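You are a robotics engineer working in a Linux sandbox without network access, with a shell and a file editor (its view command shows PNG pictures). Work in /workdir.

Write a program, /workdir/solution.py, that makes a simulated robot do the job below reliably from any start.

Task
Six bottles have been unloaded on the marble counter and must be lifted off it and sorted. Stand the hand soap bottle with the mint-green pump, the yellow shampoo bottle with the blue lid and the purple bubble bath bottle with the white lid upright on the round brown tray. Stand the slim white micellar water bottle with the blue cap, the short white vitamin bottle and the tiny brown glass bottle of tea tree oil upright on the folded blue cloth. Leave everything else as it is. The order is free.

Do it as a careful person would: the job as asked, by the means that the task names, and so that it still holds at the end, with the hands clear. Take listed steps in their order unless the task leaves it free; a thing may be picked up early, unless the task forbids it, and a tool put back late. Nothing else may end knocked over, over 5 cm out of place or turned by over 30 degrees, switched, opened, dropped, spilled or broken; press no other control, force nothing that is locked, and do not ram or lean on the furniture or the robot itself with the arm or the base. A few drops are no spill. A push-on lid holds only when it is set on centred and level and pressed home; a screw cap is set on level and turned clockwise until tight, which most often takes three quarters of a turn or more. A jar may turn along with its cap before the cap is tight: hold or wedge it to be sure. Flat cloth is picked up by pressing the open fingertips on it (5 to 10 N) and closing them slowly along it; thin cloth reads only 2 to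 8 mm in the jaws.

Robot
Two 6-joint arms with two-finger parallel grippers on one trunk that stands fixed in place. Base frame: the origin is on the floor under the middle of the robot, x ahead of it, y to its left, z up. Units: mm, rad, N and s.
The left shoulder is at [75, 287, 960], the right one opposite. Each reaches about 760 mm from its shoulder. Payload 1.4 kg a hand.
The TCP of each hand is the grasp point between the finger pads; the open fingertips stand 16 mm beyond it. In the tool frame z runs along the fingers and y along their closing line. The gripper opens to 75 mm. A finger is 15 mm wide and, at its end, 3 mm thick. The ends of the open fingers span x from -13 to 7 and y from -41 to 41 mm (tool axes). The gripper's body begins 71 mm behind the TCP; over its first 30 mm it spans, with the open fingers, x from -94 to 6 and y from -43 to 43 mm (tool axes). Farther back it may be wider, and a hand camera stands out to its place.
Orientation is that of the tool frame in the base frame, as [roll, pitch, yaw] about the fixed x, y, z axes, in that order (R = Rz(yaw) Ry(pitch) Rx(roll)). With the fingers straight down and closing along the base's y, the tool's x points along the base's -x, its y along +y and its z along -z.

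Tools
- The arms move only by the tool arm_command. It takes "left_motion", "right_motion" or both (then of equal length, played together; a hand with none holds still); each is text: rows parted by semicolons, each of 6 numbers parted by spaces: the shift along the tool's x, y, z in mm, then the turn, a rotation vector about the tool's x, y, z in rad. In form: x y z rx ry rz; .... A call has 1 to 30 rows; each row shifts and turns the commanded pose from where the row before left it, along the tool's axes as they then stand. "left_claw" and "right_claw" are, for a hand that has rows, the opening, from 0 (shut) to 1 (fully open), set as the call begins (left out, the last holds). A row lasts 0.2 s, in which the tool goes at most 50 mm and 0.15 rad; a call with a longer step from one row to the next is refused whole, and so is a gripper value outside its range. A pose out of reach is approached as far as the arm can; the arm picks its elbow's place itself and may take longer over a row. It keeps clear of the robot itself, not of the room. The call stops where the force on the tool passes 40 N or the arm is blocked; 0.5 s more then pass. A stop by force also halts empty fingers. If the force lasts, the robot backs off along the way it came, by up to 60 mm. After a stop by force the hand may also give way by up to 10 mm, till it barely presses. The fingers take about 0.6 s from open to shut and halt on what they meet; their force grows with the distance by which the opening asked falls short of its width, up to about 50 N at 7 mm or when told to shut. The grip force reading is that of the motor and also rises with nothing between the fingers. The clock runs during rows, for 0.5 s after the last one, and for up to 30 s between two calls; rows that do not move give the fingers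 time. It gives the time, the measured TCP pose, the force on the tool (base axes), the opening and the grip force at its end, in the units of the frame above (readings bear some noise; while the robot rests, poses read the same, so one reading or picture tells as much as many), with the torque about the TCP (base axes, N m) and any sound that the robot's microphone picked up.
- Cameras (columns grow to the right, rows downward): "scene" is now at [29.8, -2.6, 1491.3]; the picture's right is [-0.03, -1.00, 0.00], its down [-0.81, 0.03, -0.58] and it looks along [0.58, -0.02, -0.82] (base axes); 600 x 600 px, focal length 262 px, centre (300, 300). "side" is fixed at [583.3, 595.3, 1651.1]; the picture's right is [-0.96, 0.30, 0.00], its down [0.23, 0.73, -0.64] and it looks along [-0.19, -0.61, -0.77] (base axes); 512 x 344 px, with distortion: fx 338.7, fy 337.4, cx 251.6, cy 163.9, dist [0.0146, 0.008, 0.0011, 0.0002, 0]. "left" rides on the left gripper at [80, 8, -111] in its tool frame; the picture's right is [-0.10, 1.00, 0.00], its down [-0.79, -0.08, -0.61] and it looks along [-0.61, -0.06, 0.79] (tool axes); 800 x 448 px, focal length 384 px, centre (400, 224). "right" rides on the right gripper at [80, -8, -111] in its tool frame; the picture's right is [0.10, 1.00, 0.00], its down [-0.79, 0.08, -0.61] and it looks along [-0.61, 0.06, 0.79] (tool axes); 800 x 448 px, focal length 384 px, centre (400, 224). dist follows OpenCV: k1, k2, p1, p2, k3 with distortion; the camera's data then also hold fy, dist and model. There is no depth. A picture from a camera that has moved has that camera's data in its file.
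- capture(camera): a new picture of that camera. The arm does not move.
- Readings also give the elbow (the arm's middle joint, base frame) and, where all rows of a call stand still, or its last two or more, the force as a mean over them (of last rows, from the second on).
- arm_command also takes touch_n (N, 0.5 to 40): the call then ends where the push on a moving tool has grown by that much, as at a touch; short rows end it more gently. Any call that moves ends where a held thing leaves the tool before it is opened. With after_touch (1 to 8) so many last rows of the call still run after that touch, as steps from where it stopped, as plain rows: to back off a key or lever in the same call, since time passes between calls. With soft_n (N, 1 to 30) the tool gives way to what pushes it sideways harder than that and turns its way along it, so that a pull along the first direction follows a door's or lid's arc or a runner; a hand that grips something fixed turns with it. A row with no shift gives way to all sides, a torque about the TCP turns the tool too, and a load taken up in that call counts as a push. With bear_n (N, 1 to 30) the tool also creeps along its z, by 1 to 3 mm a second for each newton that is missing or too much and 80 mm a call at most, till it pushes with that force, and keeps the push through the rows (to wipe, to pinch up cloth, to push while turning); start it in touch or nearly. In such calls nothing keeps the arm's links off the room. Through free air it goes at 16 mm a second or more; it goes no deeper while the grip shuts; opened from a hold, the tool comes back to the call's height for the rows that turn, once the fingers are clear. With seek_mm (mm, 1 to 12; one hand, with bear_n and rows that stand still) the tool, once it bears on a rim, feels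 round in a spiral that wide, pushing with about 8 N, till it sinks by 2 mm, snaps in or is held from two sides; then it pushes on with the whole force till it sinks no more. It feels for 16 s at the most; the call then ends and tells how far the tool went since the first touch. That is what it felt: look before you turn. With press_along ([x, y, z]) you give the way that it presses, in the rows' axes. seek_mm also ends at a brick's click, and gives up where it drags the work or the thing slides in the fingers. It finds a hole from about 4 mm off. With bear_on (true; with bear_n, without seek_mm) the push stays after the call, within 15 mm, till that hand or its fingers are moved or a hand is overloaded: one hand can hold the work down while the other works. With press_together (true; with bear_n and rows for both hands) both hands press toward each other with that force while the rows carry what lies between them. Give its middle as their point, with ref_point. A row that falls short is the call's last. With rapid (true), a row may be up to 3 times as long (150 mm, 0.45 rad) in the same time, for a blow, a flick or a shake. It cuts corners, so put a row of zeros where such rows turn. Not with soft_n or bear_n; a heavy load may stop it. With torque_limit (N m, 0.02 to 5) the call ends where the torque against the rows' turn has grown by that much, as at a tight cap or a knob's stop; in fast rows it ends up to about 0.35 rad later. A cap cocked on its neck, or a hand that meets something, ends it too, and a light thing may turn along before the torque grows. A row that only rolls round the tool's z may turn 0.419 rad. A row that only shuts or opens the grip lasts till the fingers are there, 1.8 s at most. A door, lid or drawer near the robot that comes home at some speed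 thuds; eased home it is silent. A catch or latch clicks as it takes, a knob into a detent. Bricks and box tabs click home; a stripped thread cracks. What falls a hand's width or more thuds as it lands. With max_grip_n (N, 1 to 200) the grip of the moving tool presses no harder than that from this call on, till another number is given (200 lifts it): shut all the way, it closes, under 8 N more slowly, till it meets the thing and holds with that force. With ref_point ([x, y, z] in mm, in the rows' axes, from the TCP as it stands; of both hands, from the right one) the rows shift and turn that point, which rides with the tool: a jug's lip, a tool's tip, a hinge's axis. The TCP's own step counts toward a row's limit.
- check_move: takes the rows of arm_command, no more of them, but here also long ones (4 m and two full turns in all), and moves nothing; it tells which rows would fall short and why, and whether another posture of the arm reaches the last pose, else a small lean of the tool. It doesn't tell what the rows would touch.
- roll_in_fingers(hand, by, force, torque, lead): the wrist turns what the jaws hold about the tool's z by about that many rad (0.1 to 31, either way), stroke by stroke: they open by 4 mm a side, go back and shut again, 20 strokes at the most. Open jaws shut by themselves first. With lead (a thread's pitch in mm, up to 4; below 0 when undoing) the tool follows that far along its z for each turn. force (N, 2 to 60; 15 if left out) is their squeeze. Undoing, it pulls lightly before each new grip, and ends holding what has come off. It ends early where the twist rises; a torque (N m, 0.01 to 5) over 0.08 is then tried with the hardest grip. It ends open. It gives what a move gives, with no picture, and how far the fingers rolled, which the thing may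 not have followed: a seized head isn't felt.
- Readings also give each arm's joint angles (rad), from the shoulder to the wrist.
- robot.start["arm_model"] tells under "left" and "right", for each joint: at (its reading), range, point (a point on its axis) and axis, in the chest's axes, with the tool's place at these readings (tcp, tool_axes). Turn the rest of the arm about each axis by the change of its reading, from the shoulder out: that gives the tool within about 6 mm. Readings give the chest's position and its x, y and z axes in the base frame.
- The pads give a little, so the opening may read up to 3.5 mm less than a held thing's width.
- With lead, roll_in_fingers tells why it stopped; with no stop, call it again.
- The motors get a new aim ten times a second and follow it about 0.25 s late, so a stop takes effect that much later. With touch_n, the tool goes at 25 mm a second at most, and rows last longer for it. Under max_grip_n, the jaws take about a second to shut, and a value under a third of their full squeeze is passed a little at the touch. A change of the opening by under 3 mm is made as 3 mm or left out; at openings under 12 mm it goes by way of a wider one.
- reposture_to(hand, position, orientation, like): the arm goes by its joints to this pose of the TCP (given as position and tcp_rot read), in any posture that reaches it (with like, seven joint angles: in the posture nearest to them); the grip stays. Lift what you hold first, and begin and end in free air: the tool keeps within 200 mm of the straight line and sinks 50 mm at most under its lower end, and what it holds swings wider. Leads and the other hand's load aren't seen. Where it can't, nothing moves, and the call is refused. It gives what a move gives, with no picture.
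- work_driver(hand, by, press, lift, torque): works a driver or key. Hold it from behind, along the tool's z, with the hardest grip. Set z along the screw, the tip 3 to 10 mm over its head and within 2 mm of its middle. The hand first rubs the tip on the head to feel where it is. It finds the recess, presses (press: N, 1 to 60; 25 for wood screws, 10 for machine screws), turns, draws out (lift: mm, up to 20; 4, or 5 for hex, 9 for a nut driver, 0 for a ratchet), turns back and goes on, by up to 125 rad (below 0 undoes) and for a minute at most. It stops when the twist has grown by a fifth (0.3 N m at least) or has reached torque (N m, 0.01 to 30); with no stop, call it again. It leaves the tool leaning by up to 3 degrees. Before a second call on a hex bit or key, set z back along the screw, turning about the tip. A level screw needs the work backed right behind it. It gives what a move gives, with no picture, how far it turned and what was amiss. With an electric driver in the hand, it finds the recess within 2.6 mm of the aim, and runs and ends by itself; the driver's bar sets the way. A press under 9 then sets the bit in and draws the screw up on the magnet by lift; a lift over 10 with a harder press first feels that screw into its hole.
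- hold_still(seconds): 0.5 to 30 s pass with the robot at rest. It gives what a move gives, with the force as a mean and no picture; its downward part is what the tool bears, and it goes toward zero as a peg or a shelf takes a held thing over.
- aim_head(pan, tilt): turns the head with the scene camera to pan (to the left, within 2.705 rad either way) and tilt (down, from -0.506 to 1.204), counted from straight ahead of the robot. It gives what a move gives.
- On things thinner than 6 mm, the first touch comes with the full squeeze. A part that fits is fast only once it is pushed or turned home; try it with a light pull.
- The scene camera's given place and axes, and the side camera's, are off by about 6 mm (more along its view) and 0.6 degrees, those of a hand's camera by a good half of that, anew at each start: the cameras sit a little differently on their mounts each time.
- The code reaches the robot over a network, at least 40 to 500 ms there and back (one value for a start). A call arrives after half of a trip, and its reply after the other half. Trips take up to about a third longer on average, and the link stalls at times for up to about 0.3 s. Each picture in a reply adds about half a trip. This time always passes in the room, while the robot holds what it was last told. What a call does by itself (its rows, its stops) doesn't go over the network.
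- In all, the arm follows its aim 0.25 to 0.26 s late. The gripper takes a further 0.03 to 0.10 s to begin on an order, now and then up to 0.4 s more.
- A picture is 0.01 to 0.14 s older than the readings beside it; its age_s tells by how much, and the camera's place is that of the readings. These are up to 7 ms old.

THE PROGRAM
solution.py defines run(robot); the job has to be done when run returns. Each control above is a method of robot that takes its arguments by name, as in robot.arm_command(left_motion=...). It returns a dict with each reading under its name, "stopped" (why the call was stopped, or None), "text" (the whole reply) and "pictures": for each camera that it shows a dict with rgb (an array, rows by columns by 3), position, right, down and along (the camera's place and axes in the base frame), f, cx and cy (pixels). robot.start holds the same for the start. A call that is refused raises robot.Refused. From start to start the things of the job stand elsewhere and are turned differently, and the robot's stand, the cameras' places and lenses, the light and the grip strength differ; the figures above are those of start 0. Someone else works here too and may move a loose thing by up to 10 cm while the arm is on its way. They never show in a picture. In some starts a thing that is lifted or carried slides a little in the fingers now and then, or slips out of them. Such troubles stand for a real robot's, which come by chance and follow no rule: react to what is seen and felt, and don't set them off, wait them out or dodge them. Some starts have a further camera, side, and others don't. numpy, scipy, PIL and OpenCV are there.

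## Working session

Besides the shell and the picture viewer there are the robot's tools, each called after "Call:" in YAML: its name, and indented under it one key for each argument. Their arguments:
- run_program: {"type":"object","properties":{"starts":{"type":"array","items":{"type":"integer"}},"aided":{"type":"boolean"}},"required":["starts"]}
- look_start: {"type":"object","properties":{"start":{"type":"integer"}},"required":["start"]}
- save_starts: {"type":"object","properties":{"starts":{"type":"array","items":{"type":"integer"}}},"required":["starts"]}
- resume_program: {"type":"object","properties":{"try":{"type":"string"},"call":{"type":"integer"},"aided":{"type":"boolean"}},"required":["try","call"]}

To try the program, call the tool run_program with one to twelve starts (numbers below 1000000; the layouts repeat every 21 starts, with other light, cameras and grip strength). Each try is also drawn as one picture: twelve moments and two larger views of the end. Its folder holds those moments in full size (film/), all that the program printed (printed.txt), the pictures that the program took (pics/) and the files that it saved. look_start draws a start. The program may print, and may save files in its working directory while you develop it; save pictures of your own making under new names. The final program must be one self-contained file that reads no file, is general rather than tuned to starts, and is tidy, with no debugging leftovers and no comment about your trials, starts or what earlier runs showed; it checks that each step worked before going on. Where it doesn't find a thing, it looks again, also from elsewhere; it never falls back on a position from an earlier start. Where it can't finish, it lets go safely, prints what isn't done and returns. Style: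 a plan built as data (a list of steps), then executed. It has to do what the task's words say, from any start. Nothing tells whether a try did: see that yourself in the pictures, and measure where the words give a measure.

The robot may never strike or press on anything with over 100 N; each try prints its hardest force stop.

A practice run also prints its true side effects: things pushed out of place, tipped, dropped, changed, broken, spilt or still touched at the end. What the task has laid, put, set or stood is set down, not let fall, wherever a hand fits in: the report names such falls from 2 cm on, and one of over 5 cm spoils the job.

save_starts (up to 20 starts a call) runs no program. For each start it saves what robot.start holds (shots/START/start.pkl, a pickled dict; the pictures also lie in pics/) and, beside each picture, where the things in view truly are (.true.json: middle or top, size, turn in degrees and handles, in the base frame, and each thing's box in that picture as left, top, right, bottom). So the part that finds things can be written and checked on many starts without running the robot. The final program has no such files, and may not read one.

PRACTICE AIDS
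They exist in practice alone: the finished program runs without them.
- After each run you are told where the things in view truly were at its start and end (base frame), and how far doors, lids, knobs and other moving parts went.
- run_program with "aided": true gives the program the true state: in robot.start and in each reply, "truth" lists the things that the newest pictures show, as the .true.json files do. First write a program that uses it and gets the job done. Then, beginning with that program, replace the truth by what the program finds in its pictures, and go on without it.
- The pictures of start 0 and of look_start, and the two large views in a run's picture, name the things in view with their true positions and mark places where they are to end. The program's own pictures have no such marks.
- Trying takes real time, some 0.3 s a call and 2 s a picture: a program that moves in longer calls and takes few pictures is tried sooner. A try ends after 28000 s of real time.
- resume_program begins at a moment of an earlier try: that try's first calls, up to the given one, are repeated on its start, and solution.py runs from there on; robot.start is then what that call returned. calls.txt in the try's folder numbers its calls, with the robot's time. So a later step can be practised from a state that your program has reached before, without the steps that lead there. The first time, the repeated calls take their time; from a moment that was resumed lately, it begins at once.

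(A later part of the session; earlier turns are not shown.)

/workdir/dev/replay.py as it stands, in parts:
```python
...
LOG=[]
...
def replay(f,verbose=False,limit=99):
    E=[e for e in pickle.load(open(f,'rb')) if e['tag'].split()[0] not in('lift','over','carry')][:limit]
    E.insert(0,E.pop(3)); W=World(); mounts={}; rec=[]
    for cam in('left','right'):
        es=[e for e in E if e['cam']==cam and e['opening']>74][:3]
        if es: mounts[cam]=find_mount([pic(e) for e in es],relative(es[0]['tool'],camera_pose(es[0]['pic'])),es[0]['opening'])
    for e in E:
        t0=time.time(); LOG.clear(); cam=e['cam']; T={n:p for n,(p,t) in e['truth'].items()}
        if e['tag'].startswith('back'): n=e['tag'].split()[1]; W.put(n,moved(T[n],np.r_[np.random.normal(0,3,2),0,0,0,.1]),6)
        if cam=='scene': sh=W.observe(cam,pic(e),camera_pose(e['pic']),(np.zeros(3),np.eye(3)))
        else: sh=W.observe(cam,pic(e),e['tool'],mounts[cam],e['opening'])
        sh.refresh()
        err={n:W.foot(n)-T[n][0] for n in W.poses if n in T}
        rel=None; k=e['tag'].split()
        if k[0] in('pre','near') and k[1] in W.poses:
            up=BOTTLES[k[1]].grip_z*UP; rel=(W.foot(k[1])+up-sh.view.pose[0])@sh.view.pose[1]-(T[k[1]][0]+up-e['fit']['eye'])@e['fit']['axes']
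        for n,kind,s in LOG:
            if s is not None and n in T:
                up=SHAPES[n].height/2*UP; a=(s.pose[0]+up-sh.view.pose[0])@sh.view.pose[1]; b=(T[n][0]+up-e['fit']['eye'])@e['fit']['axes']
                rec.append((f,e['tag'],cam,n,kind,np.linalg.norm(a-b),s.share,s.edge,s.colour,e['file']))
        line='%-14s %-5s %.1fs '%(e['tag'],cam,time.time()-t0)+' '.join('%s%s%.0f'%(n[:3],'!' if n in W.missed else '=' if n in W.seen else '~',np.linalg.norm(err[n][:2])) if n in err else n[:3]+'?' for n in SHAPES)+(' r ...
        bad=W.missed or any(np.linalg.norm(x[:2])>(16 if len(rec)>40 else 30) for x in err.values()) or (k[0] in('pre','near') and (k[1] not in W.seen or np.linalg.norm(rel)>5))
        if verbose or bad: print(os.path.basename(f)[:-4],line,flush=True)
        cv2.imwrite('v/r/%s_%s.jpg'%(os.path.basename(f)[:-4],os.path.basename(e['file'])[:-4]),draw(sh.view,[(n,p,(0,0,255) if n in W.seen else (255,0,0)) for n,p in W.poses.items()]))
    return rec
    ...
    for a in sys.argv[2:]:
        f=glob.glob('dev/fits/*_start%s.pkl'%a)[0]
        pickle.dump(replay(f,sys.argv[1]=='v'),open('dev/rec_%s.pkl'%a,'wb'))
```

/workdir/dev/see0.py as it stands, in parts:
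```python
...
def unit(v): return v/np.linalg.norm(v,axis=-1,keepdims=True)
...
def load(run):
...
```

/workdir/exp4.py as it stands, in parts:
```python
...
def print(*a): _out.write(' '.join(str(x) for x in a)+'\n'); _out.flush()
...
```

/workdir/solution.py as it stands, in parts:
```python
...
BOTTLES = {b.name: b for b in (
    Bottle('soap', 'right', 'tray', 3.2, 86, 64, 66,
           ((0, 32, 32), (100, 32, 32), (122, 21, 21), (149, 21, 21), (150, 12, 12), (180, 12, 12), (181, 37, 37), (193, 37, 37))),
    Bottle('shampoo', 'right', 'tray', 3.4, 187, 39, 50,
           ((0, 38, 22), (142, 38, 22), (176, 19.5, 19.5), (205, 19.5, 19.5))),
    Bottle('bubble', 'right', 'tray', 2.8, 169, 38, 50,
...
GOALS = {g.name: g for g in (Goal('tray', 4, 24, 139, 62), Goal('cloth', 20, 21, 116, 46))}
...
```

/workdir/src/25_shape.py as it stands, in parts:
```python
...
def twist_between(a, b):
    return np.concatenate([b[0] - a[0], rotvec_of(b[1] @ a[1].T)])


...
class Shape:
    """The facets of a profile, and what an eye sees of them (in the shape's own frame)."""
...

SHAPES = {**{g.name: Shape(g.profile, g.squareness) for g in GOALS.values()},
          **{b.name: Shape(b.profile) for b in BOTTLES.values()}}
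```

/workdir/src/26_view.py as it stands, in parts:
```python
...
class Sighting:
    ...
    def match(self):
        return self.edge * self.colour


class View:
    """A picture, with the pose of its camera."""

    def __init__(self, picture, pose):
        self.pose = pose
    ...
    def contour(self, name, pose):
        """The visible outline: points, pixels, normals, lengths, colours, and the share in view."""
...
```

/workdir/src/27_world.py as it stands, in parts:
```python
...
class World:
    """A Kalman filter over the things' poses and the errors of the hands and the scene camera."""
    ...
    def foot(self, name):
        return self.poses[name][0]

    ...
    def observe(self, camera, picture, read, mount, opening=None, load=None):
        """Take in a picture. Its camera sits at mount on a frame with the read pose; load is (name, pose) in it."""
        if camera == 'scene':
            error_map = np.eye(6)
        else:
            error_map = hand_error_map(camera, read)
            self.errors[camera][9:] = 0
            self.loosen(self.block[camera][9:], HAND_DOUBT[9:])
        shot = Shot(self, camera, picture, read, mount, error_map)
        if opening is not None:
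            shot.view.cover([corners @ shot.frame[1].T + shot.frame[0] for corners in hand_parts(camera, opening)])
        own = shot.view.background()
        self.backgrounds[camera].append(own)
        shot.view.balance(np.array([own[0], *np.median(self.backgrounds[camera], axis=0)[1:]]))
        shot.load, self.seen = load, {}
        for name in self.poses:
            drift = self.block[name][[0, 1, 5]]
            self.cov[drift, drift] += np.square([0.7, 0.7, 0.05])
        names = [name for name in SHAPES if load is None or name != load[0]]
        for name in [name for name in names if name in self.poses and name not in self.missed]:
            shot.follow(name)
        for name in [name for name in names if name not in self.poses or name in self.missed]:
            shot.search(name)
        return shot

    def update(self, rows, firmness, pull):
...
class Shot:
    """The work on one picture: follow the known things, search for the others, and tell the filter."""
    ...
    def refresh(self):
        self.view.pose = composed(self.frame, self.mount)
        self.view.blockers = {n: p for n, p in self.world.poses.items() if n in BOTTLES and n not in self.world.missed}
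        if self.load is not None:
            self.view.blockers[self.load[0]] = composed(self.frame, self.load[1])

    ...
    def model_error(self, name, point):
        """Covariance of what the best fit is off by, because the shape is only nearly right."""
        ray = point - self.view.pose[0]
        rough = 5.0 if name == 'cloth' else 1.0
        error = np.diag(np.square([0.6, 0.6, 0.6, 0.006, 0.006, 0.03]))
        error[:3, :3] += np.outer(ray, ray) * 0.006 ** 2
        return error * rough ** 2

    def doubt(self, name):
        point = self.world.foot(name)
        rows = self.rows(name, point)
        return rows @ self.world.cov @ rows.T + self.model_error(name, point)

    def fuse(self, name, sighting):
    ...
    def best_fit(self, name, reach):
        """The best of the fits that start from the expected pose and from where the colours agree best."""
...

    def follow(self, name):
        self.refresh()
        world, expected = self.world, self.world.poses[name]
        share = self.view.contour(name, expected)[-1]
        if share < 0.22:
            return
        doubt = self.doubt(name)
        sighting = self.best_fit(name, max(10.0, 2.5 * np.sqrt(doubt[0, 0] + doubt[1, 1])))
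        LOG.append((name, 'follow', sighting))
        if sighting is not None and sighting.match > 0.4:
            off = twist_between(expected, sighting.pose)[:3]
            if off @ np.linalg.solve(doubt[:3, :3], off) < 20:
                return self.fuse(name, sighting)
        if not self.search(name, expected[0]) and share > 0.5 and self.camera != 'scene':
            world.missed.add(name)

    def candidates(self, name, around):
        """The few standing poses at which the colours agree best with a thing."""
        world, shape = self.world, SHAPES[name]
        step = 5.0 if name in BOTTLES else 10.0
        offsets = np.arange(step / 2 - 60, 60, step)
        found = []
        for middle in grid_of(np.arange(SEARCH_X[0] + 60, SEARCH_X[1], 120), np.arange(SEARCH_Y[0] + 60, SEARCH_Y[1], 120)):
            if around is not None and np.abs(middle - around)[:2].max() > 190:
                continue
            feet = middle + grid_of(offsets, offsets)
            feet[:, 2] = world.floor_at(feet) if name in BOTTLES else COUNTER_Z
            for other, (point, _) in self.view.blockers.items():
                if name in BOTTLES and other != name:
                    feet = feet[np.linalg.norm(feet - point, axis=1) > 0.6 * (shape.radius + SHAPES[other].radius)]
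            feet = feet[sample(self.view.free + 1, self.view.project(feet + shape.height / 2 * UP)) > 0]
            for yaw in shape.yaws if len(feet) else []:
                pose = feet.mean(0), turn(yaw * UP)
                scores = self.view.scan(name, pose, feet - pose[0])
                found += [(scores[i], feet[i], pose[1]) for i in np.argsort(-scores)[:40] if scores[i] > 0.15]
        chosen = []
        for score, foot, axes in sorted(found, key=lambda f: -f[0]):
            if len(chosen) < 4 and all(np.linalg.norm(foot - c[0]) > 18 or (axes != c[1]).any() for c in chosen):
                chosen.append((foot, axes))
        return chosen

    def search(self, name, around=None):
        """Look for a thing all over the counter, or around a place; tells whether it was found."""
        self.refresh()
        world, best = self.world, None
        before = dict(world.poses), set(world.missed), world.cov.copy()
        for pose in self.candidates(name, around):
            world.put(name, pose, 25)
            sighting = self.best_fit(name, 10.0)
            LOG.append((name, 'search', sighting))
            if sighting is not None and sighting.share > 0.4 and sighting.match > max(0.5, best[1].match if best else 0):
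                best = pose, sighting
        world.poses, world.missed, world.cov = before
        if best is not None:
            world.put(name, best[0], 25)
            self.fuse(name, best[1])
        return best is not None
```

```bash
cd /workdir; cat > dev/recstat.py <<'E'
import pickle,glob,numpy as np
R=[r for f in glob.glob('dev/rec_*.pkl') for r in pickle.load(open(f,'rb'))]
np.set_printoptions(precision=2,suppress=True,linewidth=200)
for n in ['tray','cloth','shampoo','bubble','soap','micellar','oil','vitamin']:
  for sc in (0,1):
    rs=[r for r in R if r[3]==n and (r[2]=='scene')==sc]
    A=np.array([r[5:9] for r in rs])
    good=A[A[:,0]<15]; bad=A[A[:,0]>30]
    f=lambda A,i,p:np.percentile(A[:,i],p) if len(A) else 0
    print('%-8s %s'%(n,'scene' if sc else 'hand '),'good',len(good),'edge',f(good,2,[1,10,50]),'col',f(good,3,[1,10,50]),'| bad',len(bad),'match top',np.sort((bad[:,2]*bad[:,3])[bad[:,1]>.4])[::-1][:7])
print()
for r in sorted([r for r in R if r[5]>22 and r[7]*r[8]>.5 and r[6]>.3],key=lambda r:-r[7]*r[8])[:45]: print(r[0][13:-4],r[1:5],np.array(r[5:9]),r[9].split('/')[-1])
E
python3 dev/recstat.py
```

```text
tray     hand  good 229 edge [0.7  0.81 0.92] col [0.   0.68 0.85] | bad 129 match top [0.87 0.84 0.79 0.78 0.76 0.76 0.75]
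tray     scene good 51 edge [0.94 0.97 0.99] col [0.58 0.73 0.85] | bad 7 match top [0.92 0.74 0.72 0.24 0.23 0.12 0.1 ]
cloth    hand  good 131 edge [0.51 0.66 0.85] col [0.26 0.57 0.78] | bad 158 match top [0.92 0.92 0.92 0.92 0.91 0.91 0.9 ]
cloth    scene good 20 edge [0.48 0.57 0.93] col [0.79 0.81 0.91] | bad 36 match top [0.93 0.93 0.9  0.9  0.9  0.89 0.89]
shampoo  hand  good 250 edge [0.58 0.89 0.96] col [0.57 0.69 0.8 ] | bad 79 match top [0.82 0.77 0.74 0.73 0.7  0.69 0.68]
shampoo  scene good 62 edge [0.76 0.84 0.96] col [0.32 0.54 0.71] | bad 17 match top [0.42 0.4  0.32 0.28 0.26 0.26 0.25]
bubble   hand  good 283 edge [0.43 0.88 0.95] col [0.59 0.71 0.85] | bad 23 match top [0.66 0.56 0.27 0.25 0.24 0.17 0.13]
bubble   scene good 81 edge [0.78 0.9  0.96] col [0.71 0.78 0.85] | bad 2 match top [0.22 0.19]
soap     hand  good 243 edge [0.48 0.79 0.85] col [0.56 0.81 0.9 ] | bad 32 match top [0.74 0.74 0.73 0.72 0.7  0.67 0.62]
soap     scene good 70 edge [0.65 0.8  0.86] col [0.67 0.8  0.88] | bad 4 match top [0.16 0.16 0.15 0.12]
micellar hand  good 170 edge [0.7  0.8  0.88] col [0.46 0.65 0.85] | bad 34 match top [0.8  0.76 0.75 0.73 0.71 0.71 0.71]
micellar scene good 50 edge [0.83 0.84 0.88] col [0.74 0.75 0.85] | bad 30 match top [0.64 0.37 0.36 0.35 0.35 0.35 0.35]
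oil      hand  good 205 edge [0.64 0.87 0.93] col [0.52 0.71 0.8 ] | bad 21 match top [0.68 0.65 0.36 0.35 0.34 0.32 0.31]
oil      scene good 42 edge [0.84 0.87 0.93] col [0.6  0.62 0.73] | bad 39 match top [0.64 0.63 0.62 0.6  0.58 0.56 0.55]
vitamin  hand  good 206 edge [0.72 0.78 0.86] col [0.48 0.67 0.86] | bad 96 match top [0.7  0.69 0.62 0.53 0.52 0.5  0.47]
vitamin  scene good 55 edge [0.75 0.8  0.84] col [0.77 0.87 0.92] | bad 24 match top [0.66 0.64 0.64 0.61 0.59 0.59 0.59]

start4 ('clear', 'scene', 'cloth', 'follow') [38.97  1.    0.99  0.95] 172_scene.png
start4 ('clear', 'scene', 'cloth', 'search') [45.79  1.    0.99  0.95] 011_scene.png
start5 ('far micellar', 'left', 'cloth', 'follow') [28.75  1.    0.98  0.95] 137_left.png
start11 ('far oil', 'left', 'cloth', 'follow') [23.62  0.7   0.98  0.94] 180_left.png
start12 ('survey', 'left', 'cloth', 'follow') [34.11  0.92  0.98  0.94] 002_left.png
start5 ('clear', 'scene', 'tray', 'search') [31.91  1.    0.96  0.96] 011_scene.png
start5 ('survey', 'left', 'cloth', 'follow') [34.8   0.78  0.98  0.94] 005_left.png
start12 ('far vitamin', 'left', 'cloth', 'follow') [32.03  1.    0.98  0.94] 139_left.png
start12 ('far oil', 'left', 'cloth', 'follow') [31.81  0.9   0.98  0.94] 181_left.png
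start2 ('far micellar', 'left', 'cloth', 'follow') [30.4   0.85  0.99  0.92] 136_left.png
start2 ('far oil', 'left', 'cloth', 'follow') [28.6   0.89  0.99  0.92] 176_left.png
start7 ('survey', 'right', 'cloth', 'search') [41.77  0.65  0.98  0.93] 009_right.png
start5 ('far vitamin', 'left', 'cloth', 'follow') [25.61  0.81  0.98  0.93] 174_left.png
start7 ('survey', 'right', 'cloth', 'follow') [29.44  0.62  0.98  0.93] 009_right.png
start6 ('far vitamin', 'left', 'cloth', 'follow') [23.34  1.    0.98  0.93] 138_left.png
start7 ('far bubble', 'right', 'cloth', 'follow') [39.38  0.69  0.98  0.92] 013_right.png
start6 ('far oil', 'left', 'cloth', 'search') [31.88  0.8   0.98  0.92] 173_left.png
start6 ('survey', 'right', 'cloth', 'follow') [23.02  0.75  0.99  0.91] 009_right.png
start8 ('far micellar', 'left', 'cloth', 'follow') [30.68  0.68  0.99  0.91] 137_left.png
start12 ('clear', 'scene', 'cloth', 'search') [46.7   1.    0.99  0.91] 011_scene.png
start12 ('clear', 'scene', 'cloth', 'search') [46.64  1.    0.99  0.91] 011_scene.png
start2 ('far vitamin', 'left', 'cloth', 'follow') [22.87  0.75  0.99  0.91] 214_left.png
start8 ('survey', 'left', 'cloth', 'follow') [33.35  0.79  0.98  0.92] 005_left.png
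start7 ('survey', 'left', 'cloth', 'follow') [33.61  1.    0.96  0.93] 005_left.png
start3 ('survey', 'left', 'cloth', 'follow') [46.54  0.79  0.99  0.91] 002_left.png
start12 ('clear', 'scene', 'cloth', 'follow') [44.13  1.    0.99  0.91] 137_scene.png
start3 ('clear', 'scene', 'cloth', 'search') [26.44  1.    0.99  0.9 ] 010_scene.png
start3 ('clear', 'scene', 'cloth', 'search') [26.59  1.    0.99  0.9 ] 010_scene.png
start3 ('clear', 'scene', 'cloth', 'search') [25.49  1.    0.99  0.9 ] 010_scene.png
start12 ('clear', 'scene', 'cloth', 'search') [41.58  1.    0.99  0.9 ] 011_scene.png
start3 ('survey', 'left', 'cloth', 'follow') [26.07  0.79  0.99  0.9 ] 004_left.png
start6 ('clear', 'scene', 'cloth', 'search') [54.83  1.    0.99  0.9 ] 011_scene.png
start1 ('far vitamin', 'left', 'cloth', 'follow') [22.01  0.85  0.96  0.92] 013_left.png
start6 ('clear', 'scene', 'cloth', 'follow') [49.72  1.    0.99  0.9 ] 136_scene.png
start6 ('clear', 'scene', 'cloth', 'search') [54.73  1.    0.99  0.9 ] 011_scene.png
start6 ('clear', 'scene', 'cloth', 'search') [54.41  1.    0.99  0.9 ] 011_scene.png
start6 ('clear', 'scene', 'cloth', 'search') [54.43  1.    0.99  0.9 ] 011_scene.png
start3 ('far vitamin', 'left', 'cloth', 'follow') [25.93  0.92  0.99  0.9 ] 012_left.png
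start10 ('survey', 'left', 'cloth', 'follow') [55.17  0.73  0.96  0.92] 005_left.png
start5 ('far oil', 'left', 'cloth', 'follow') [29.83  0.75  0.97  0.91] 207_left.png
start3 ('clear', 'scene', 'cloth', 'follow') [24.6   0.92  0.99  0.89] 055_scene.png
start7 ('clear', 'scene', 'cloth', 'follow') [40.75  1.    0.99  0.89] 131_scene.png
start1 ('clear', 'scene', 'cloth', 'search') [37.15  1.    0.99  0.89] 011_scene.png
start1 ('clear', 'scene', 'cloth', 'search') [36.8   1.    0.99  0.89] 011_scene.png
start10 ('clear', 'scene', 'cloth', 'follow') [32.07  0.88  0.99  0.89] 200_scene.png
```

```bash
cd /workdir; cat sheet.py; python3 sheet.py 2>/dev/null; ls v/r | grep start2_ | head -12; python3 - <<'E'
import cv2,numpy as np
fs=['006_start2_009_right','006_start7_009_right','006_start9_009_right','006_start10_005_left']
import glob
ims=[]
for f in fs:
    g=glob.glob('/workdir/v/r/%s.jpg'%f) or glob.glob('/workdir/v/r/%s*right.jpg'%f[:-8])
    print(g); ims.append(cv2.imread(g[0]))
cv2.imwrite('/workdir/v/a.png',np.vstack([np.hstack(ims[:2]),np.hstack(ims[2:])]))
E
```

```text
import cv2,numpy as np,sys,os
def sheet(files,out,cols=2,w=800,h=448,flip=True):
    o=[]
    for f in files:
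        im=cv2.imread(f) if isinstance(f,str) else f
        if flip and im.shape[1]==800: im=im[::-1,::-1].copy()
        k=min(w/im.shape[1],h/im.shape[0]); im=cv2.resize(im,None,fx=k,fy=k,interpolation=cv2.INTER_AREA if k<1 else cv2.INTER_CUBIC)
        c=np.zeros((h,w,3),np.uint8); c[:im.shape[0],:im.shape[1]]=im[:h,:w]
        if isinstance(f,str): cv2.putText(c,'/'.join(f.split('/')[-3::2])[:-4],(5,18),0,.55,(0,0,255),2)
        o.append(c)
    while len(o)%cols:o.append(o[0]*0)
    cv2.imwrite(out,np.vstack([np.hstack(o[i:i+cols]) for i in range(0,len(o),cols)]))
if __name__=='__main__':
    out=sys.argv[1];cols=int(sys.argv[2]);w=1600//cols
    sheet(sys.argv[3:],out,cols,w,int(w*.56))
006_start2_002_left.jpg
006_start2_005_left.jpg
006_start2_009_right.jpg
006_start2_011_scene.jpg
006_start2_013_right.jpg
006_start2_016_right.jpg
006_start2_020_right.jpg
006_start2_049_right.jpg
006_start2_052_right.jpg
006_start2_054_right.jpg
006_start2_058_right.jpg
006_start2_090_right.jpg
['/workdir/v/r/006_start2_009_right.jpg']
['/workdir/v/r/006_start7_009_right.jpg']
['/workdir/v/r/006_start9_009_right.jpg']
['/workdir/v/r/006_start10_005_left.jpg']
```

View /workdir/v/a.png

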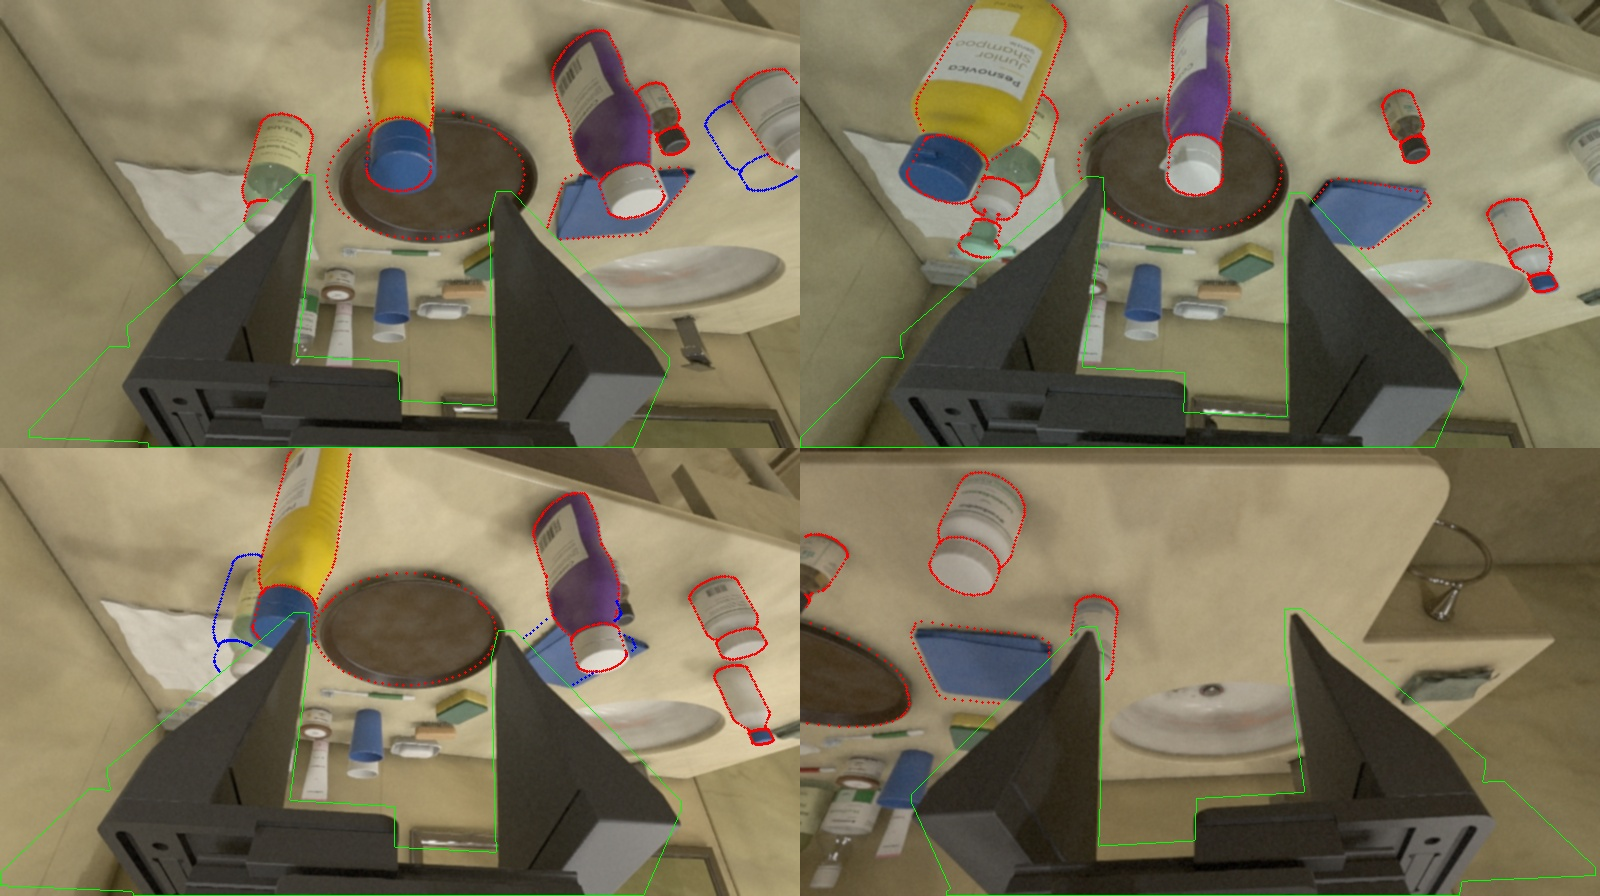

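```bash
cd /workdir; export OMP_NUM_THREADS=1 OPENBLAS_NUM_THREADS=1; cat > dev/dbg1.py <<'E'
import sys
src=open('dev/replay.py').read().split("if __name__")[0]; exec(src)
f=glob.glob('dev/fits/*_start%s.pkl'%sys.argv[1])[0]
E=[e for e in pickle.load(open(f,'rb'))]
e=E[2]; true=(e['fit']['eye'],e['fit']['axes'])
old=Shot.fuse
def fuse(self,name,s):
    if self.camera=='right':
        self.refresh(); b=twist_between(true,self.view.pose)*[1,1,1,57.3,57.3,57.3]
        off=twist_between(self.world.poses[name],s.pose)*[1,1,1,57.3,57.3,57.3]; d=np.sqrt(np.diag(self.doubt(name)))*[1,1,1,57.3,57.3,57.3]
    old(self,name,s)
    if self.camera=='right':
        self.refresh(); ix=self.world.block['right']; C=self.error_map@self.world.cov[np.ix_(ix,ix)]@self.error_map.T
        print('%-9s'%name,'match %.2f %.2f %.2f'%(s.share,s.edge,s.colour),'off',off,'doubt',d,'\n      cam err',b,'->',twist_between(true,self.view.pose)*[1,1,1,57.3,57.3,57.3],'sd',np.sqrt(np.diag(C))*[1,1,1,57.3,57.3,57.3])
Shot.fuse=fuse
replay(f,True,4)
E
python3 dev/dbg1.py 9; python3 dev/dbg1.py 7
```

```text
006_start9 clear          scene 3.9s tra=5 clo=8 sha=3 bub=4 soa=4 mic=6 oil=4 vit=4
006_start9 survey         left  2.2s tra=21 clo=5 sha=13 bub=6 soa=7 mic=4 oil=5 vit=4
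006_start9 survey         left  0.4s tra=17 clo=7 sha~11 bub~5 soa~6 mic=6 oil=6 vit=4
tray      match 1.00 0.80 0.96 off [ 10.   -3.5 -27.3  -3.6  -0.6  35.8] doubt [17.1 20.4 25.7  2.2  3.1  9.1] 
      cam err [ 3.4 -2.2  3.2 -1.   0.4  2. ] -> [-1.6 -2.   7.9  2.9 -0.3  0.1] sd [2.4 2.7 2.3 0.5 0.3 0.7]
shampoo   match 0.79 0.93 0.86 off [-3.8  4.7  6.4  2.9 -0.3  9.1] doubt [25.2 25.2  3.1  0.6  0.5 28.7] 
      cam err [-1.6 -2.   7.9  2.9 -0.3  0.1] -> [ 0.6 -1.6  6.7  1.2 -0.5  1. ] sd [2.4 2.6 1.8 0.3 0.3 0.7]
bubble    match 1.00 0.96 0.72 off [-11.2 -14.9  11.7   0.7  -0.2  -7.8] doubt [25.2 25.2  3.   0.5  0.5 28.7] 
      cam err [ 0.6 -1.6  6.7  1.2 -0.5  1. ] -> [ 1.2 -1.3  3.7  0.8 -0.6  1.3] sd [2.4 2.6 1.5 0.3 0.2 0.7]
micellar  match 1.00 0.89 0.80 off [ -7.7 -19.1   9.5   0.1  -0.4  -3.2] doubt [26.4 25.6  4.   0.5  0.5 28.7] 
      cam err [ 1.2 -1.3  3.7  0.8 -0.6  1.3] -> [ 2.3 -0.9  4.1  0.5 -0.5  1.4] sd [2.3 2.6 1.5 0.2 0.2 0.6]
vitamin   match 1.00 0.85 0.87 off [ 1.9 -2.1  8.4 -0.1 -0.3 -1.1] doubt [25.6 25.3  2.8  0.4  0.4 28.7] 
      cam err [ 2.3 -0.9  4.1  0.5 -0.5  1.4] -> [ 2.7 -0.8  3.3  0.3 -0.5  1.4] sd [2.3 2.6 1.4 0.2 0.2 0.6]
006_start9 survey         right 2.6s tra=12 clo~4 sha=11 bub=10 soa~3 mic=48 oil~4 vit=20
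006_start7 clear          scene 5.6s tra=18 clo=18 sha? bub=17 soa=18 mic=19 oil=465 vit=17
006_start7 survey         left  3.0s tra=14 clo=8 sha? bub=14 soa=23 mic=10 oil~468 vit=8
006_start7 survey         left  1.3s tra=15 clo=7 sha? bub~8 soa~13 mic=3 oil~464 vit=3
tray      match 0.84 0.82 0.86 off [-11.   10.7  17.   -1.5  -2.9  19.2] doubt [16.4 18.3 22.5  2.3  3.1 13.1] 
      cam err [ 0.7  0.6  1.2  0.5 -1.8  1.3] -> [ 5.2  5.9  2.9  1.6  0.5 -2.5] sd [2.4 2.7 2.2 0.7 0.3 1. ]
cloth     match 0.66 0.64 0.83 off [26.9 13.9  3.9 -0.9  2.3  0.6] doubt [13.9 11.3 11.8  1.9  1.8 10.6] 
      cam err [ 5.2  5.9  2.9  1.6  0.5 -2.5] -> [ 7.1  1.8  3.6 -0.   0.5 -0.4] sd [2.4 2.6 2.1 0.5 0.3 0.7]
bubble    match 0.97 0.91 0.90 off [ 1.8 -1.   3.1 -0.3 -0.3 23.1] doubt [25.2 25.1  3.   0.6  0.5 28.7] 
      cam err [ 7.1  1.8  3.6 -0.   0.5 -0.4] -> [ 7.1  1.5  2.5  0.2  0.5 -0.5] sd [2.3 2.5 1.6 0.3 0.3 0.6]
soap      match 0.98 0.72 0.79 off [-20.9  -0.8   2.9  -0.3  -0.4  -5.5] doubt [25.3 25.2  2.9  0.5  0.5 28.7] 
      cam err [ 7.1  1.5  2.5  0.2  0.5 -0.5] -> [ 7.5  1.3  2.2  0.3  0.6 -0.6] sd [2.3 2.5 1.4 0.3 0.2 0.6]
micellar  match 1.00 0.86 0.89 off [9.8 3.6 1.7 0.  0.2 2.9] doubt [ 5.7  3.9  3.5  0.5  0.4 16.7] 
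      cam err [ 7.5  1.3  2.2  0.3  0.6 -0.6] -> [ 7.8 -2.3  1.8  0.1  0.5  0.3] sd [2.3 2.2 1.3 0.1 0.2 0.4]
vitamin   match 0.26 0.74 0.70 off [ 1.5 -1.7  0.1  0.   0.1  3.4] doubt [ 2.3  3.8  2.6  0.4  0.4 14.9] 
      cam err [ 7.8 -2.3  1.8  0.1  0.5  0.3] -> [ 7.7 -2.4  2.   0.1  0.5  0.4] sd [2.3 2.2 1.3 0.1 0.2 0.3]
shampoo   match 0.86 0.97 0.78 off [ 1.6 -1.5  0.2  0.3  0.9 -1.5] doubt [25.2 25.1  2.6  0.4  0.4 28.7] 
      cam err [ 7.7 -2.4  2.   0.1  0.5  0.4] -> [ 7.2 -2.2  1.2  0.1  0.4  0.4] sd [2.3 2.1 1.1 0.1 0.2 0.3]
oil       match 1.00 0.90 0.74 off [ 2.2 -2.4 -1.8 -0.2  0.1  6.7] doubt [25.1 25.1  2.4  0.4  0.4 28.7] 
      cam err [ 7.2 -2.2  1.2  0.1  0.4  0.4] -> [ 7.2 -2.3  1.3  0.1  0.4  0.5] sd [2.3 2.1 1.1 0.1 0.2 0.3]
006_start7 survey         right 4.0s tra=2 clo=4 sha=5 bub=6 soa=3 mic=1 oil=4 vit=1
```

```bash
cd /workdir; python3 - <<'E'
import re
p='src/25_shape.py'; s=open(p).read()
s=s.replace("""SHAPES = {**{g.name: Shape(g.profile, g.squareness) for g in GOALS.values()},
          **{b.name: Shape(b.profile) for b in BOTTLES.values()}}""","""SHAPES = {**{b.name: Shape(b.profile) for b in BOTTLES.values()},
          **{g.name: Shape(g.profile, g.squareness) for g in GOALS.values()}}""")
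open(p,'w').write(s)
p='src/27_world.py'; s=open(p).read()
s=s.replace("""        for name in [name for name in names if name in self.poses and name not in self.missed]:
            shot.follow(name)
        for name in [name for name in names if name not in self.poses or name in self.missed]:
            shot.search(name)
        return shot
""","""        unknown = [name for name in names if name not in self.poses or name in self.missed]
        astray = [name for name in names if name not in unknown and not shot.follow(name)]
        for name in astray:
            if shot.in_plain_view(name) and not shot.follow(name) and not shot.search(name, self.foot(name)):
                self.missed |= {name} if camera != 'scene' else set()
        for name in unknown:
            shot.search(name)
        return shot
""")
s=s.replace("""        rough = 5.0 if name == 'cloth' else 1.0
        error = np.diag(np.square([0.6, 0.6, 0.6, 0.006, 0.006, 0.03]))
        error[:3, :3] += np.outer(ray, ray) * 0.006 ** 2
        return error * rough ** 2

    def doubt(self, name):
        point = self.world.foot(name)
        rows = self.rows(name, point)
        return rows @ self.world.cov @ rows.T + self.model_error(name, point)
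""","""        shift, depth, tilt = (0.6, 0.008, 0.008) if name in BOTTLES else (3.0, 0.04, 0.1)
        error = np.diag(np.square([shift, shift, shift, tilt, tilt, 0.05]))
        error[:3, :3] += np.outer(ray, ray) * depth ** 2
        return error

    def doubt(self, name):
        \"\"\"Covariance of where a thing is expected to appear.\"\"\"
        rows = self.rows(name, self.world.foot(name))
        return rows @ self.world.cov @ rows.T + np.diag(np.square([2, 2, 2, 0.005, 0.005, 0.03]))
""")
a=s.index("    def follow(self, name):"); b=s.index("    def candidates(")
s=s[:a]+'''    def in_plain_view(self, name):
        pose = self.world.poses[name]
        near = self.camera == 'scene' or np.linalg.norm(pose[0] - self.view.pose[0]) < 600
        return near and self.view.contour(name, pose)[-1] > 0.6

    def follow(self, name):
        """Look for a thing where it is expected; tells whether it is there."""
        self.refresh()
        expected, doubt = self.world.poses[name], self.doubt(name)
        if self.view.contour(name, expected)[-1] < 0.25:
            return False
        sighting = self.best_fit(name, max(10.0, 2.5 * np.sqrt(doubt[0, 0] + doubt[1, 1])))
        LOG.append((name, 'follow', sighting))
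        if sighting is None or sighting.match < 0.42:
            return False
        off = twist_between(expected, sighting.pose)[:3]
        if off @ np.linalg.solve(doubt[:3, :3], off) > 16:
            return False
        self.fuse(name, sighting)
        return True

'''+s[b:]
s=s.replace("sighting.share > 0.4 and sighting.match > max(0.5, best[1].match if best else 0)","sighting.proof > max(0.52, best[1].proof if best else 0)")
open(p,'w').write(s)
p='src/26_view.py'; s=open(p).read()
s=s.replace("""        return self.edge * self.colour
""","""        return self.edge * self.colour

    @property
    def proof(self):
        \"\"\"How sure it is that this is the thing, when nothing else speaks for it.\"\"\"
        return self.match * np.sqrt(self.share)
""")
open(p,'w').write(s)
p='dev/replay.py'; s=open(p).read()
s=s.replace("E.insert(0,E.pop(3)); W=World()","W=World()")
s=s.replace("np.linalg.norm(a-b),s.share","np.linalg.norm((a-b)-.7*unit(b)*((a-b)@unit(b))),s.share")
open(p,'w').write(s)
E
cat > dev/all.sh <<'E'
cd /workdir; export OMP_NUM_THREADS=1 OPENBLAS_NUM_THREADS=1
python3 dev/replay.py v 1 2 3 4 5 6 > dev/replay_a.txt 2>&1 &
python3 dev/replay.py v 7 8 9 10 11 12 > dev/replay_b.txt 2>&1; wait
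cat dev/replay_?.txt | cut -c5- > dev/replay.txt
E
bash dev/all.sh; grep -E "survey|clear" dev/replay.txt | awk '{c[$1]++; if(c[$1]<=4) print}'; echo;  grep -E "!|[=~][0-9]{3}|[=~][2-9][0-9]" dev/replay.txt | grep -v survey
```

```text
start1 survey         left  3.7s sha=9 bub=5 soa=5 mic=5 oil=5 vit=5 tra=4 clo=8
start1 survey         left  0.3s sha~10 bub~5 soa~6 mic=4 oil~5 vit=3 tra=6 clo=8
start1 survey         right 0.8s sha=3 bub=2 soa=5 mic=4 oil=3 vit=3 tra=2 clo=7
start1 clear          scene 0.9s sha=3 bub=2 soa=5 mic=4 oil=2 vit=3 tra=2 clo=5
start2 survey         left  4.1s sha=7 bub=5 soa=15 mic=6 oil=3 vit=2 tra=11 clo=4
start2 survey         left  0.4s sha~3 bub~2 soa~9 mic=3 oil=2 vit=2 tra=6 clo=7
start2 survey         right 1.5s sha=2 bub=4 soa=7 mic~2 oil=24 vit!2 tra=28 clo~7
start2 clear          scene 1.3s sha=2 bub=1 soa=1 mic=1 oil=1 vit=1 tra=17 clo=5
start3 survey         left  4.0s sha=4 bub=2 soa? mic=295 oil=4 vit? tra=6 clo=3
start3 survey         left  1.4s sha~6 bub~2 soa? mic=295 oil=3 vit? tra=3 clo=16
start3 survey         right 1.3s sha=2 bub=1 soa? mic~294 oil=3 vit? tra=2 clo=18
start3 clear          scene 1.7s sha=3 bub=2 soa=1 mic~293 oil=3 vit=310 tra=2 clo=13
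start4 survey         left  3.4s sha? bub=7 soa=13 mic=5 oil=6 vit=2 tra=3 clo?
start4 survey         left  1.1s sha? bub~5 soa~10 mic=4 oil~4 vit=1 tra=1 clo?
start4 survey         right 1.6s sha? bub=5 soa=2 mic~2 oil=1 vit=1 tra=1 clo=10
start4 clear          scene 1.7s sha=1 bub=3 soa=1 mic=2 oil=2 vit=1 tra=2 clo=3
start5 survey         left  3.3s sha=9 bub? soa=8 mic=5 oil=5 vit=4 tra? clo?
start5 survey         left  1.4s sha~7 bub? soa~6 mic=5 oil=4 vit=4 tra? clo=11
start5 survey         right 1.7s sha=4 bub=2 soa~3 mic=6 oil=3 vit=3 tra=5 clo~11
start5 clear          scene 0.9s sha=3 bub=2 soa=4 mic=6 oil=4 vit=3 tra=6 clo=9
start6 survey         left  3.6s sha? bub=32 soa=53 mic=23 oil=14 vit=7 tra=39 clo=29
start6 survey         left  1.2s sha? bub~22 soa~33 mic=11 oil=9 vit=2 tra=24 clo=22
start6 survey         right 2.1s sha=4 bub=3 soa~6 mic~7 oil=2 vit=4 tra=5 clo~11
start6 clear          scene 1.2s sha=3 bub=2 soa=6 mic=7 oil=2 vit=4 tra=4 clo=8
start7 survey         left  3.7s sha? bub=10 soa=16 mic=9 oil=5 vit=6 tra=14 clo=5
start7 survey         left  1.0s sha? bub~4 soa~8 mic=5 oil~2 vit=3 tra=8 clo=4
start7 survey         right 1.5s sha=3 bub=1 soa=5 mic=3 oil=2 vit=3 tra=3 clo=4
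start7 clear          scene 1.4s sha~4 bub=2 soa=4 mic=3 oil=2 vit=3 tra=2 clo=2
start8 survey         left  3.8s sha=14 bub=15 soa=20 mic=4 oil=4 vit=4 tra? clo?
start8 survey         left  0.9s sha~7 bub~14 soa~11 mic=1 oil=2 vit=2 tra=5 clo?
start8 survey         right 1.4s sha=2 bub=3 soa=2 mic~1 oil=1 vit=1 tra=7 clo?
start8 clear          scene 1.1s sha=1 bub=2 soa=2 mic=0 oil=0 vit=1 tra=4 clo=5
start9 survey         left  3.5s sha=11 bub=12 soa? mic=8 oil=6 vit=6 tra? clo=4
start9 survey         left  1.3s sha~11 bub~12 soa? mic=6 oil=5 vit=4 tra=5 clo=6
start9 survey         right 1.1s sha=1 bub=3 soa? mic=6 oil=3 vit=3 tra=2 clo~6
start9 clear          scene 1.2s sha=3 bub=3 soa=3 mic=6 oil=4 vit=3 tra=4 clo=6
start10 survey         left  3.3s sha? bub=8 soa? mic? oil? vit=1 tra? clo=13
start10 survey         left  1.9s sha? bub~10 soa? mic? oil? vit=3 tra=21 clo~15
start10 survey         right 2.3s sha=4 bub=1 soa=4 mic=4 oil=1 vit=3 tra=5 clo=9
start10 clear          scene 1.2s sha~3 bub=1 soa=4 mic=3 oil=1 vit=2 tra=3 clo=7
start11 survey         left  3.4s sha=15 bub=11 soa? mic=8 oil=8 vit=4 tra=9 clo=5
start11 survey         left  1.1s sha~12 bub~9 soa? mic=7 oil=6 vit=4 tra=7 clo!5
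start11 survey         right 1.4s sha=1 bub=2 soa=5 mic=6 oil=3 vit=4 tra=2 clo=2
start11 clear          scene 0.8s sha=1 bub=2 soa=2 mic=4 oil=3 vit=3 tra=1 clo=1
start12 survey         left  3.3s sha? bub=12 soa=24 mic? oil=7 vit? tra=17 clo=20
start12 survey         left  1.4s sha? bub~11 soa~20 mic=4 oil=4 vit? tra=13 clo=15
start12 survey         right 1.5s sha=4 bub=7 soa=8 mic~3 oil~1 vit? tra=8 clo~12
start12 clear          scene 1.2s sha=3 bub=5 soa=6 mic=3 oil=1 vit=3 tra=6 clo=8

start1 pre bubble     right 0.9s sha~2 bub=2 soa=7 mic=3 oil=3 vit=1 tra=1 clo!3 rel [-0.9  0.9 -2.5]
start1 near bubble    right 0.8s sha~2 bub=2 soa~7 mic=3 oil=3 vit=1 tra=1 clo!3 rel [-0.4  0.5 -1.5]
start1 back bubble    right 0.6s sha~2 bub=1 soa~8 mic~3 oil~3 vit=1 tra~1 clo!3
start1 far shampoo    right 1.1s sha=1 bub=0 soa=6 mic~3 oil~3 vit=1 tra=1 clo!2
start1 pre shampoo    right 0.7s sha=1 bub=1 soa~6 mic~3 oil~3 vit~1 tra=1 clo!2 rel [-0.2  0.2  0.3]
start1 near shampoo   right 0.4s sha=1 bub=1 soa~6 mic~3 oil~3 vit~1 tra=2 clo!2 rel [0.1 0.3 0.2]
start1 back shampoo   right 0.5s sha=2 bub=2 soa~6 mic~3 oil~3 vit~1 tra~1 clo!2
start1 far soap       right 0.8s sha=0 bub=1 soa=3 mic~3 oil~3 vit~1 tra=1 clo!2
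start1 pre soap       right 0.6s sha=0 bub=1 soa=3 mic~3 oil~3 vit~1 tra=1 clo!2 rel [-0.2  0.3 -1.4]
start1 near soap      right 0.6s sha=0 bub=1 soa=3 mic~3 oil~3 vit~1 tra=2 clo!2 rel [-0.2 -0.6 -0.6]
start1 back soap      right 0.9s sha=1 bub=2 soa=6 mic~3 oil~3 vit=1 tra=1 clo!2
start1 far oil        left  1.0s sha=1 bub=1 soa=1 mic~4 oil=1 vit=0 tra=1 clo!2
start1 pre oil        left  1.1s sha=1 bub=2 soa=1 mic~4 oil=1 vit=0 tra=1 clo!2 rel [ 0.4 -0.3  1.3]
start1 near oil       left  0.9s sha=0 bub=2 soa=1 mic~4 oil=2 vit=0 tra=1 clo!2 rel [ 0.2 -0.2 -0.5]
start1 back oil       left  0.8s sha=1 bub=3 soa~1 mic~4 oil=1 vit=0 tra=1 clo!2
start2 pre micellar   left  0.9s sha=2 bub=2 soa~2 mic=2 oil=1 vit=1 tra~9 clo!14 rel [-0.3 -0.7  0.2]
start2 near micellar  left  0.7s sha=1 bub=1 soa~2 mic=2 oil~1 vit=1 tra~9 clo!14 rel [-0.3 -0.8 -1.2]
start2 back micellar  left  0.5s sha=2 bub~2 soa~2 mic=0 oil~1 vit~1 tra=9 clo!18
start2 near oil       left  1.5s sha=21 bub=2 soa~4 mic=1 oil=1 vit=1 tra=8 clo=6 rel [ 0.5  0.8 -0.1]
start3 clear          scene 1.7s sha=3 bub=2 soa=1 mic~293 oil=3 vit=310 tra=2 clo=13
start3 far vitamin    left  1.3s sha=3 bub=3 soa=1 mic=293 oil=3 vit!309 tra=1 clo=3
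start3 pre vitamin    left  1.4s sha~4 bub=2 soa=0 mic!293 oil=3 vit=8 tra=3 clo!4 rel [-0.2 -0.3  3. ]
start3 near vitamin   left  1.2s sha~4 bub~2 soa=0 mic!293 oil=3 vit=8 tra=26 clo!3 rel [-0.4  0.1  4.2]
start3 back vitamin   left  0.6s sha~3 bub~2 soa~1 mic!294 oil~2 vit=3 tra=23 clo!6
start3 far soap       right 1.2s sha!3 bub=1 soa=1 mic~1 oil=0 vit=1 tra=3 clo=2
start3 pre soap       right 0.8s sha!3 bub=1 soa=0 mic~1 oil~0 vit~1 tra=2 clo~2 rel [-1.7 12.1  1.3]
start3 near soap      right 0.7s sha!3 bub=1 soa=1 mic~1 oil~0 vit~1 tra=2 clo~3 rel [ 0.   2.6 -0.4]
start3 back soap      right 1.0s sha!152 bub~98 soa=3 mic=1 oil=1 vit=1 tra~111 clo=2
start3 end            scene 2.1s sha!152 bub=1 soa=2 mic=1 oil=1 vit=1 tra~111 clo=2
start4 back oil       left  0.5s sha~2 bub~1 soa~3 mic=1 oil=0 vit~1 tra~0 clo!8
start4 near vitamin   left  0.7s sha~3 bub=3 soa~3 mic~1 oil=1 vit!1 tra=1 clo=1 rel [-0.2  1.   2.8]
start5 back soap      right 0.8s sha=3 bub=3 soa=7 mic=4 oil~3 vit~2 tra=3 clo!6
start5 pre micellar   left  0.4s sha~2 bub~1 soa~2 mic=1 oil~2 vit~1 tra~1 clo=29 rel [-0.1 -1.7 -1.5]
start5 near micellar  left  0.2s sha~2 bub~1 soa~2 mic=1 oil~2 vit~1 tra~1 clo=24 rel [-0.2 -1.9 -2.1]
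start5 back micellar  left  0.3s sha=2 bub~1 soa~2 mic=2 oil~2 vit~1 tra=2 clo=20
start5 far oil        left  1.1s sha=2 bub=2 soa=3 mic=1 oil=1 vit=1 tra=1 clo!17
start5 pre oil        left  1.0s sha=2 bub=2 soa=4 mic=1 oil=1 vit~1 tra=1 clo!17 rel [-0.  -0.2  1.8]
start5 near oil       left  0.9s sha=2 bub=3 soa=5 mic=0 oil=1 vit~1 tra=1 clo!17 rel [0.  0.1 1.5]
start6 far oil        left  1.1s sha=1 bub=1 soa=2 mic~3 oil=1 vit=1 tra=3 clo!7
start6 pre oil        left  1.1s sha=2 bub=1 soa=3 mic~3 oil=0 vit=2 tra=3 clo!7 rel [ 0.2 -0.   0.4]
start6 near oil       left  1.0s sha=2 bub=1 soa=3 mic~3 oil=0 vit=2 tra=2 clo!7 rel [ 0.  -1.2  0.7]
start6 back oil       left  0.6s sha~2 bub=0 soa~3 mic~3 oil=1 vit=1 tra=2 clo!7
start7 far oil        left  0.9s sha=2 bub=1 soa=0 mic~2 oil=1 vit~1 tra=2 clo!3
start7 pre oil        left  0.9s sha=2 bub=1 soa=1 mic~1 oil=1 vit~1 tra=1 clo!3 rel [-0.2  0.1  0.9]
start7 near oil       left  1.0s sha~1 bub=1 soa=1 mic~1 oil=1 vit~1 tra=1 clo!3 rel [-0.1  0.2 -1. ]
start7 back oil       left  0.6s sha~2 bub=1 soa~1 mic~1 oil=1 vit~1 tra=1 clo!5
start7 far vitamin    left  1.1s sha=2 bub=0 soa=2 mic=1 oil=1 vit=1 tra=1 clo!5
start7 pre vitamin    left  0.7s sha~2 bub~0 soa=2 mic=1 oil~1 vit=1 tra=1 clo!5 rel [0.3 0.1 2.5]
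start7 near vitamin   left  0.6s sha~2 bub~0 soa=2 mic~1 oil~1 vit=1 tra=1 clo!5 rel [0.5 2.  3.9]
start7 back vitamin   left  0.9s sha=2 bub=0 soa=4 mic~1 oil=2 vit=2 tra=1 clo!8
start8 back soap      right 0.8s sha=2 bub=1 soa=7 mic~0 oil~1 vit~1 tra~1 clo!8
start8 back vitamin   left  0.9s sha=3 bub=3 soa~4 mic=1 oil=1 vit!6 tra=2 clo=3
start9 pre vitamin    left  0.9s sha=2 bub=1 soa~1 mic=2 oil=1 vit=1 tra=2 clo!4 rel [ 0.4 -0.  -0.8]
start9 near vitamin   left  0.9s sha=2 bub~1 soa~0 mic=2 oil=1 vit=1 tra=2 clo!4 rel [ 0.2  0.1 -0.2]
start9 back vitamin   left  0.5s sha=2 bub~1 soa~1 mic~1 oil~1 vit=1 tra=3 clo!7
start9 far oil        left  1.0s sha=2 bub=1 soa=2 mic~1 oil=1 vit=0 tra=3 clo!7
start9 pre oil        left  1.0s sha=2 bub=1 soa=3 mic~1 oil=1 vit=0 tra=3 clo!7 rel [ 0.1 -0.4  1.5]
start9 near oil       left  1.2s sha=2 bub=1 soa=3 mic~1 oil=1 vit=0 tra=4 clo!7 rel [ 0.  -0.6  0.8]
start9 back oil       left  1.0s sha=1 bub=2 soa=5 mic~1 oil=1 vit=1 tra=3 clo!8
start10 pre vitamin    left  0.9s sha~1 bub=1 soa=2 mic=2 oil=1 vit=0 tra=1 clo!6 rel [0.2 0.  0.3]
start10 near vitamin   left  0.9s sha~2 bub=1 soa=1 mic=1 oil=1 vit=0 tra=0 clo!5 rel [-0.1 -0.3 -1.2]
start10 back vitamin   left  0.4s sha~1 bub~1 soa~1 mic~2 oil~1 vit=2 tra=0 clo!8
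start10 near micellar  left  0.6s sha~2 bub=1 soa~0 mic=1 oil~0 vit=1 tra=3 clo=43 rel [ 0.2 -0.3  1.1]
start10 back micellar  left  0.6s sha=3 bub=1 soa=2 mic=1 oil~0 vit=2 tra=2 clo~42
start10 far oil        left  0.7s sha=2 bub=1 soa=2 mic~1 oil=0 vit=2 tra=3 clo=40
start10 pre oil        left  0.6s sha~2 bub=1 soa=3 mic~1 oil=0 vit=2 tra=3 clo=33 rel [-0.  -0.3  0.3]
start10 near oil       left  0.5s sha~3 bub=2 soa=4 mic~1 oil=0 vit=2 tra=2 clo=32 rel [ 0.4  0.6 -0.7]
start10 back oil       left  0.5s sha=4 bub=3 soa=5 mic~1 oil=1 vit~2 tra~2 clo=28
start10 end            scene 0.8s sha=3 bub=1 soa=3 mic=1 oil=1 vit=2 tra=2 clo=21
start11 near oil       left  0.6s sha=1 bub=0 soa=21 mic~0 oil=1 vit=2 tra=2 clo=5 rel [ 0.2  0.7 -0.1]
start11 back oil       left  0.4s sha~1 bub=1 soa~21 mic~0 oil=1 vit=1 tra=2 clo~6
start11 far micellar   left  0.5s sha~1 bub=1 soa~21 mic=1 oil=1 vit=1 tra=2 clo=5
start11 pre micellar   left  0.3s sha~1 bub~1 soa~21 mic=0 oil=1 vit=1 tra~2 clo=5 rel [-0.1  0.5  1.5]
start11 near micellar  left  0.3s sha~1 bub~1 soa~21 mic=0 oil=1 vit=1 tra~2 clo=5 rel [-0.2  0.3  0.8]
start11 back micellar  left  0.7s sha=3 bub=1 soa~21 mic=2 oil=1 vit=2 tra=2 clo=5
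start12 pre vitamin    left  1.1s sha=1 bub~0 soa~3 mic=2 oil=2 vit=2 tra=2 clo!12 rel [ 0.2 -0.4  0.4]
start12 near vitamin   left  1.2s sha=1 bub~0 soa=2 mic~2 oil=1 vit=2 tra=3 clo!12 rel [  0.  -28.4   7.6]
start12 back vitamin   left  0.8s sha=2 bub=1 soa~3 mic~2 oil~1 vit=2 tra=3 clo!14
```

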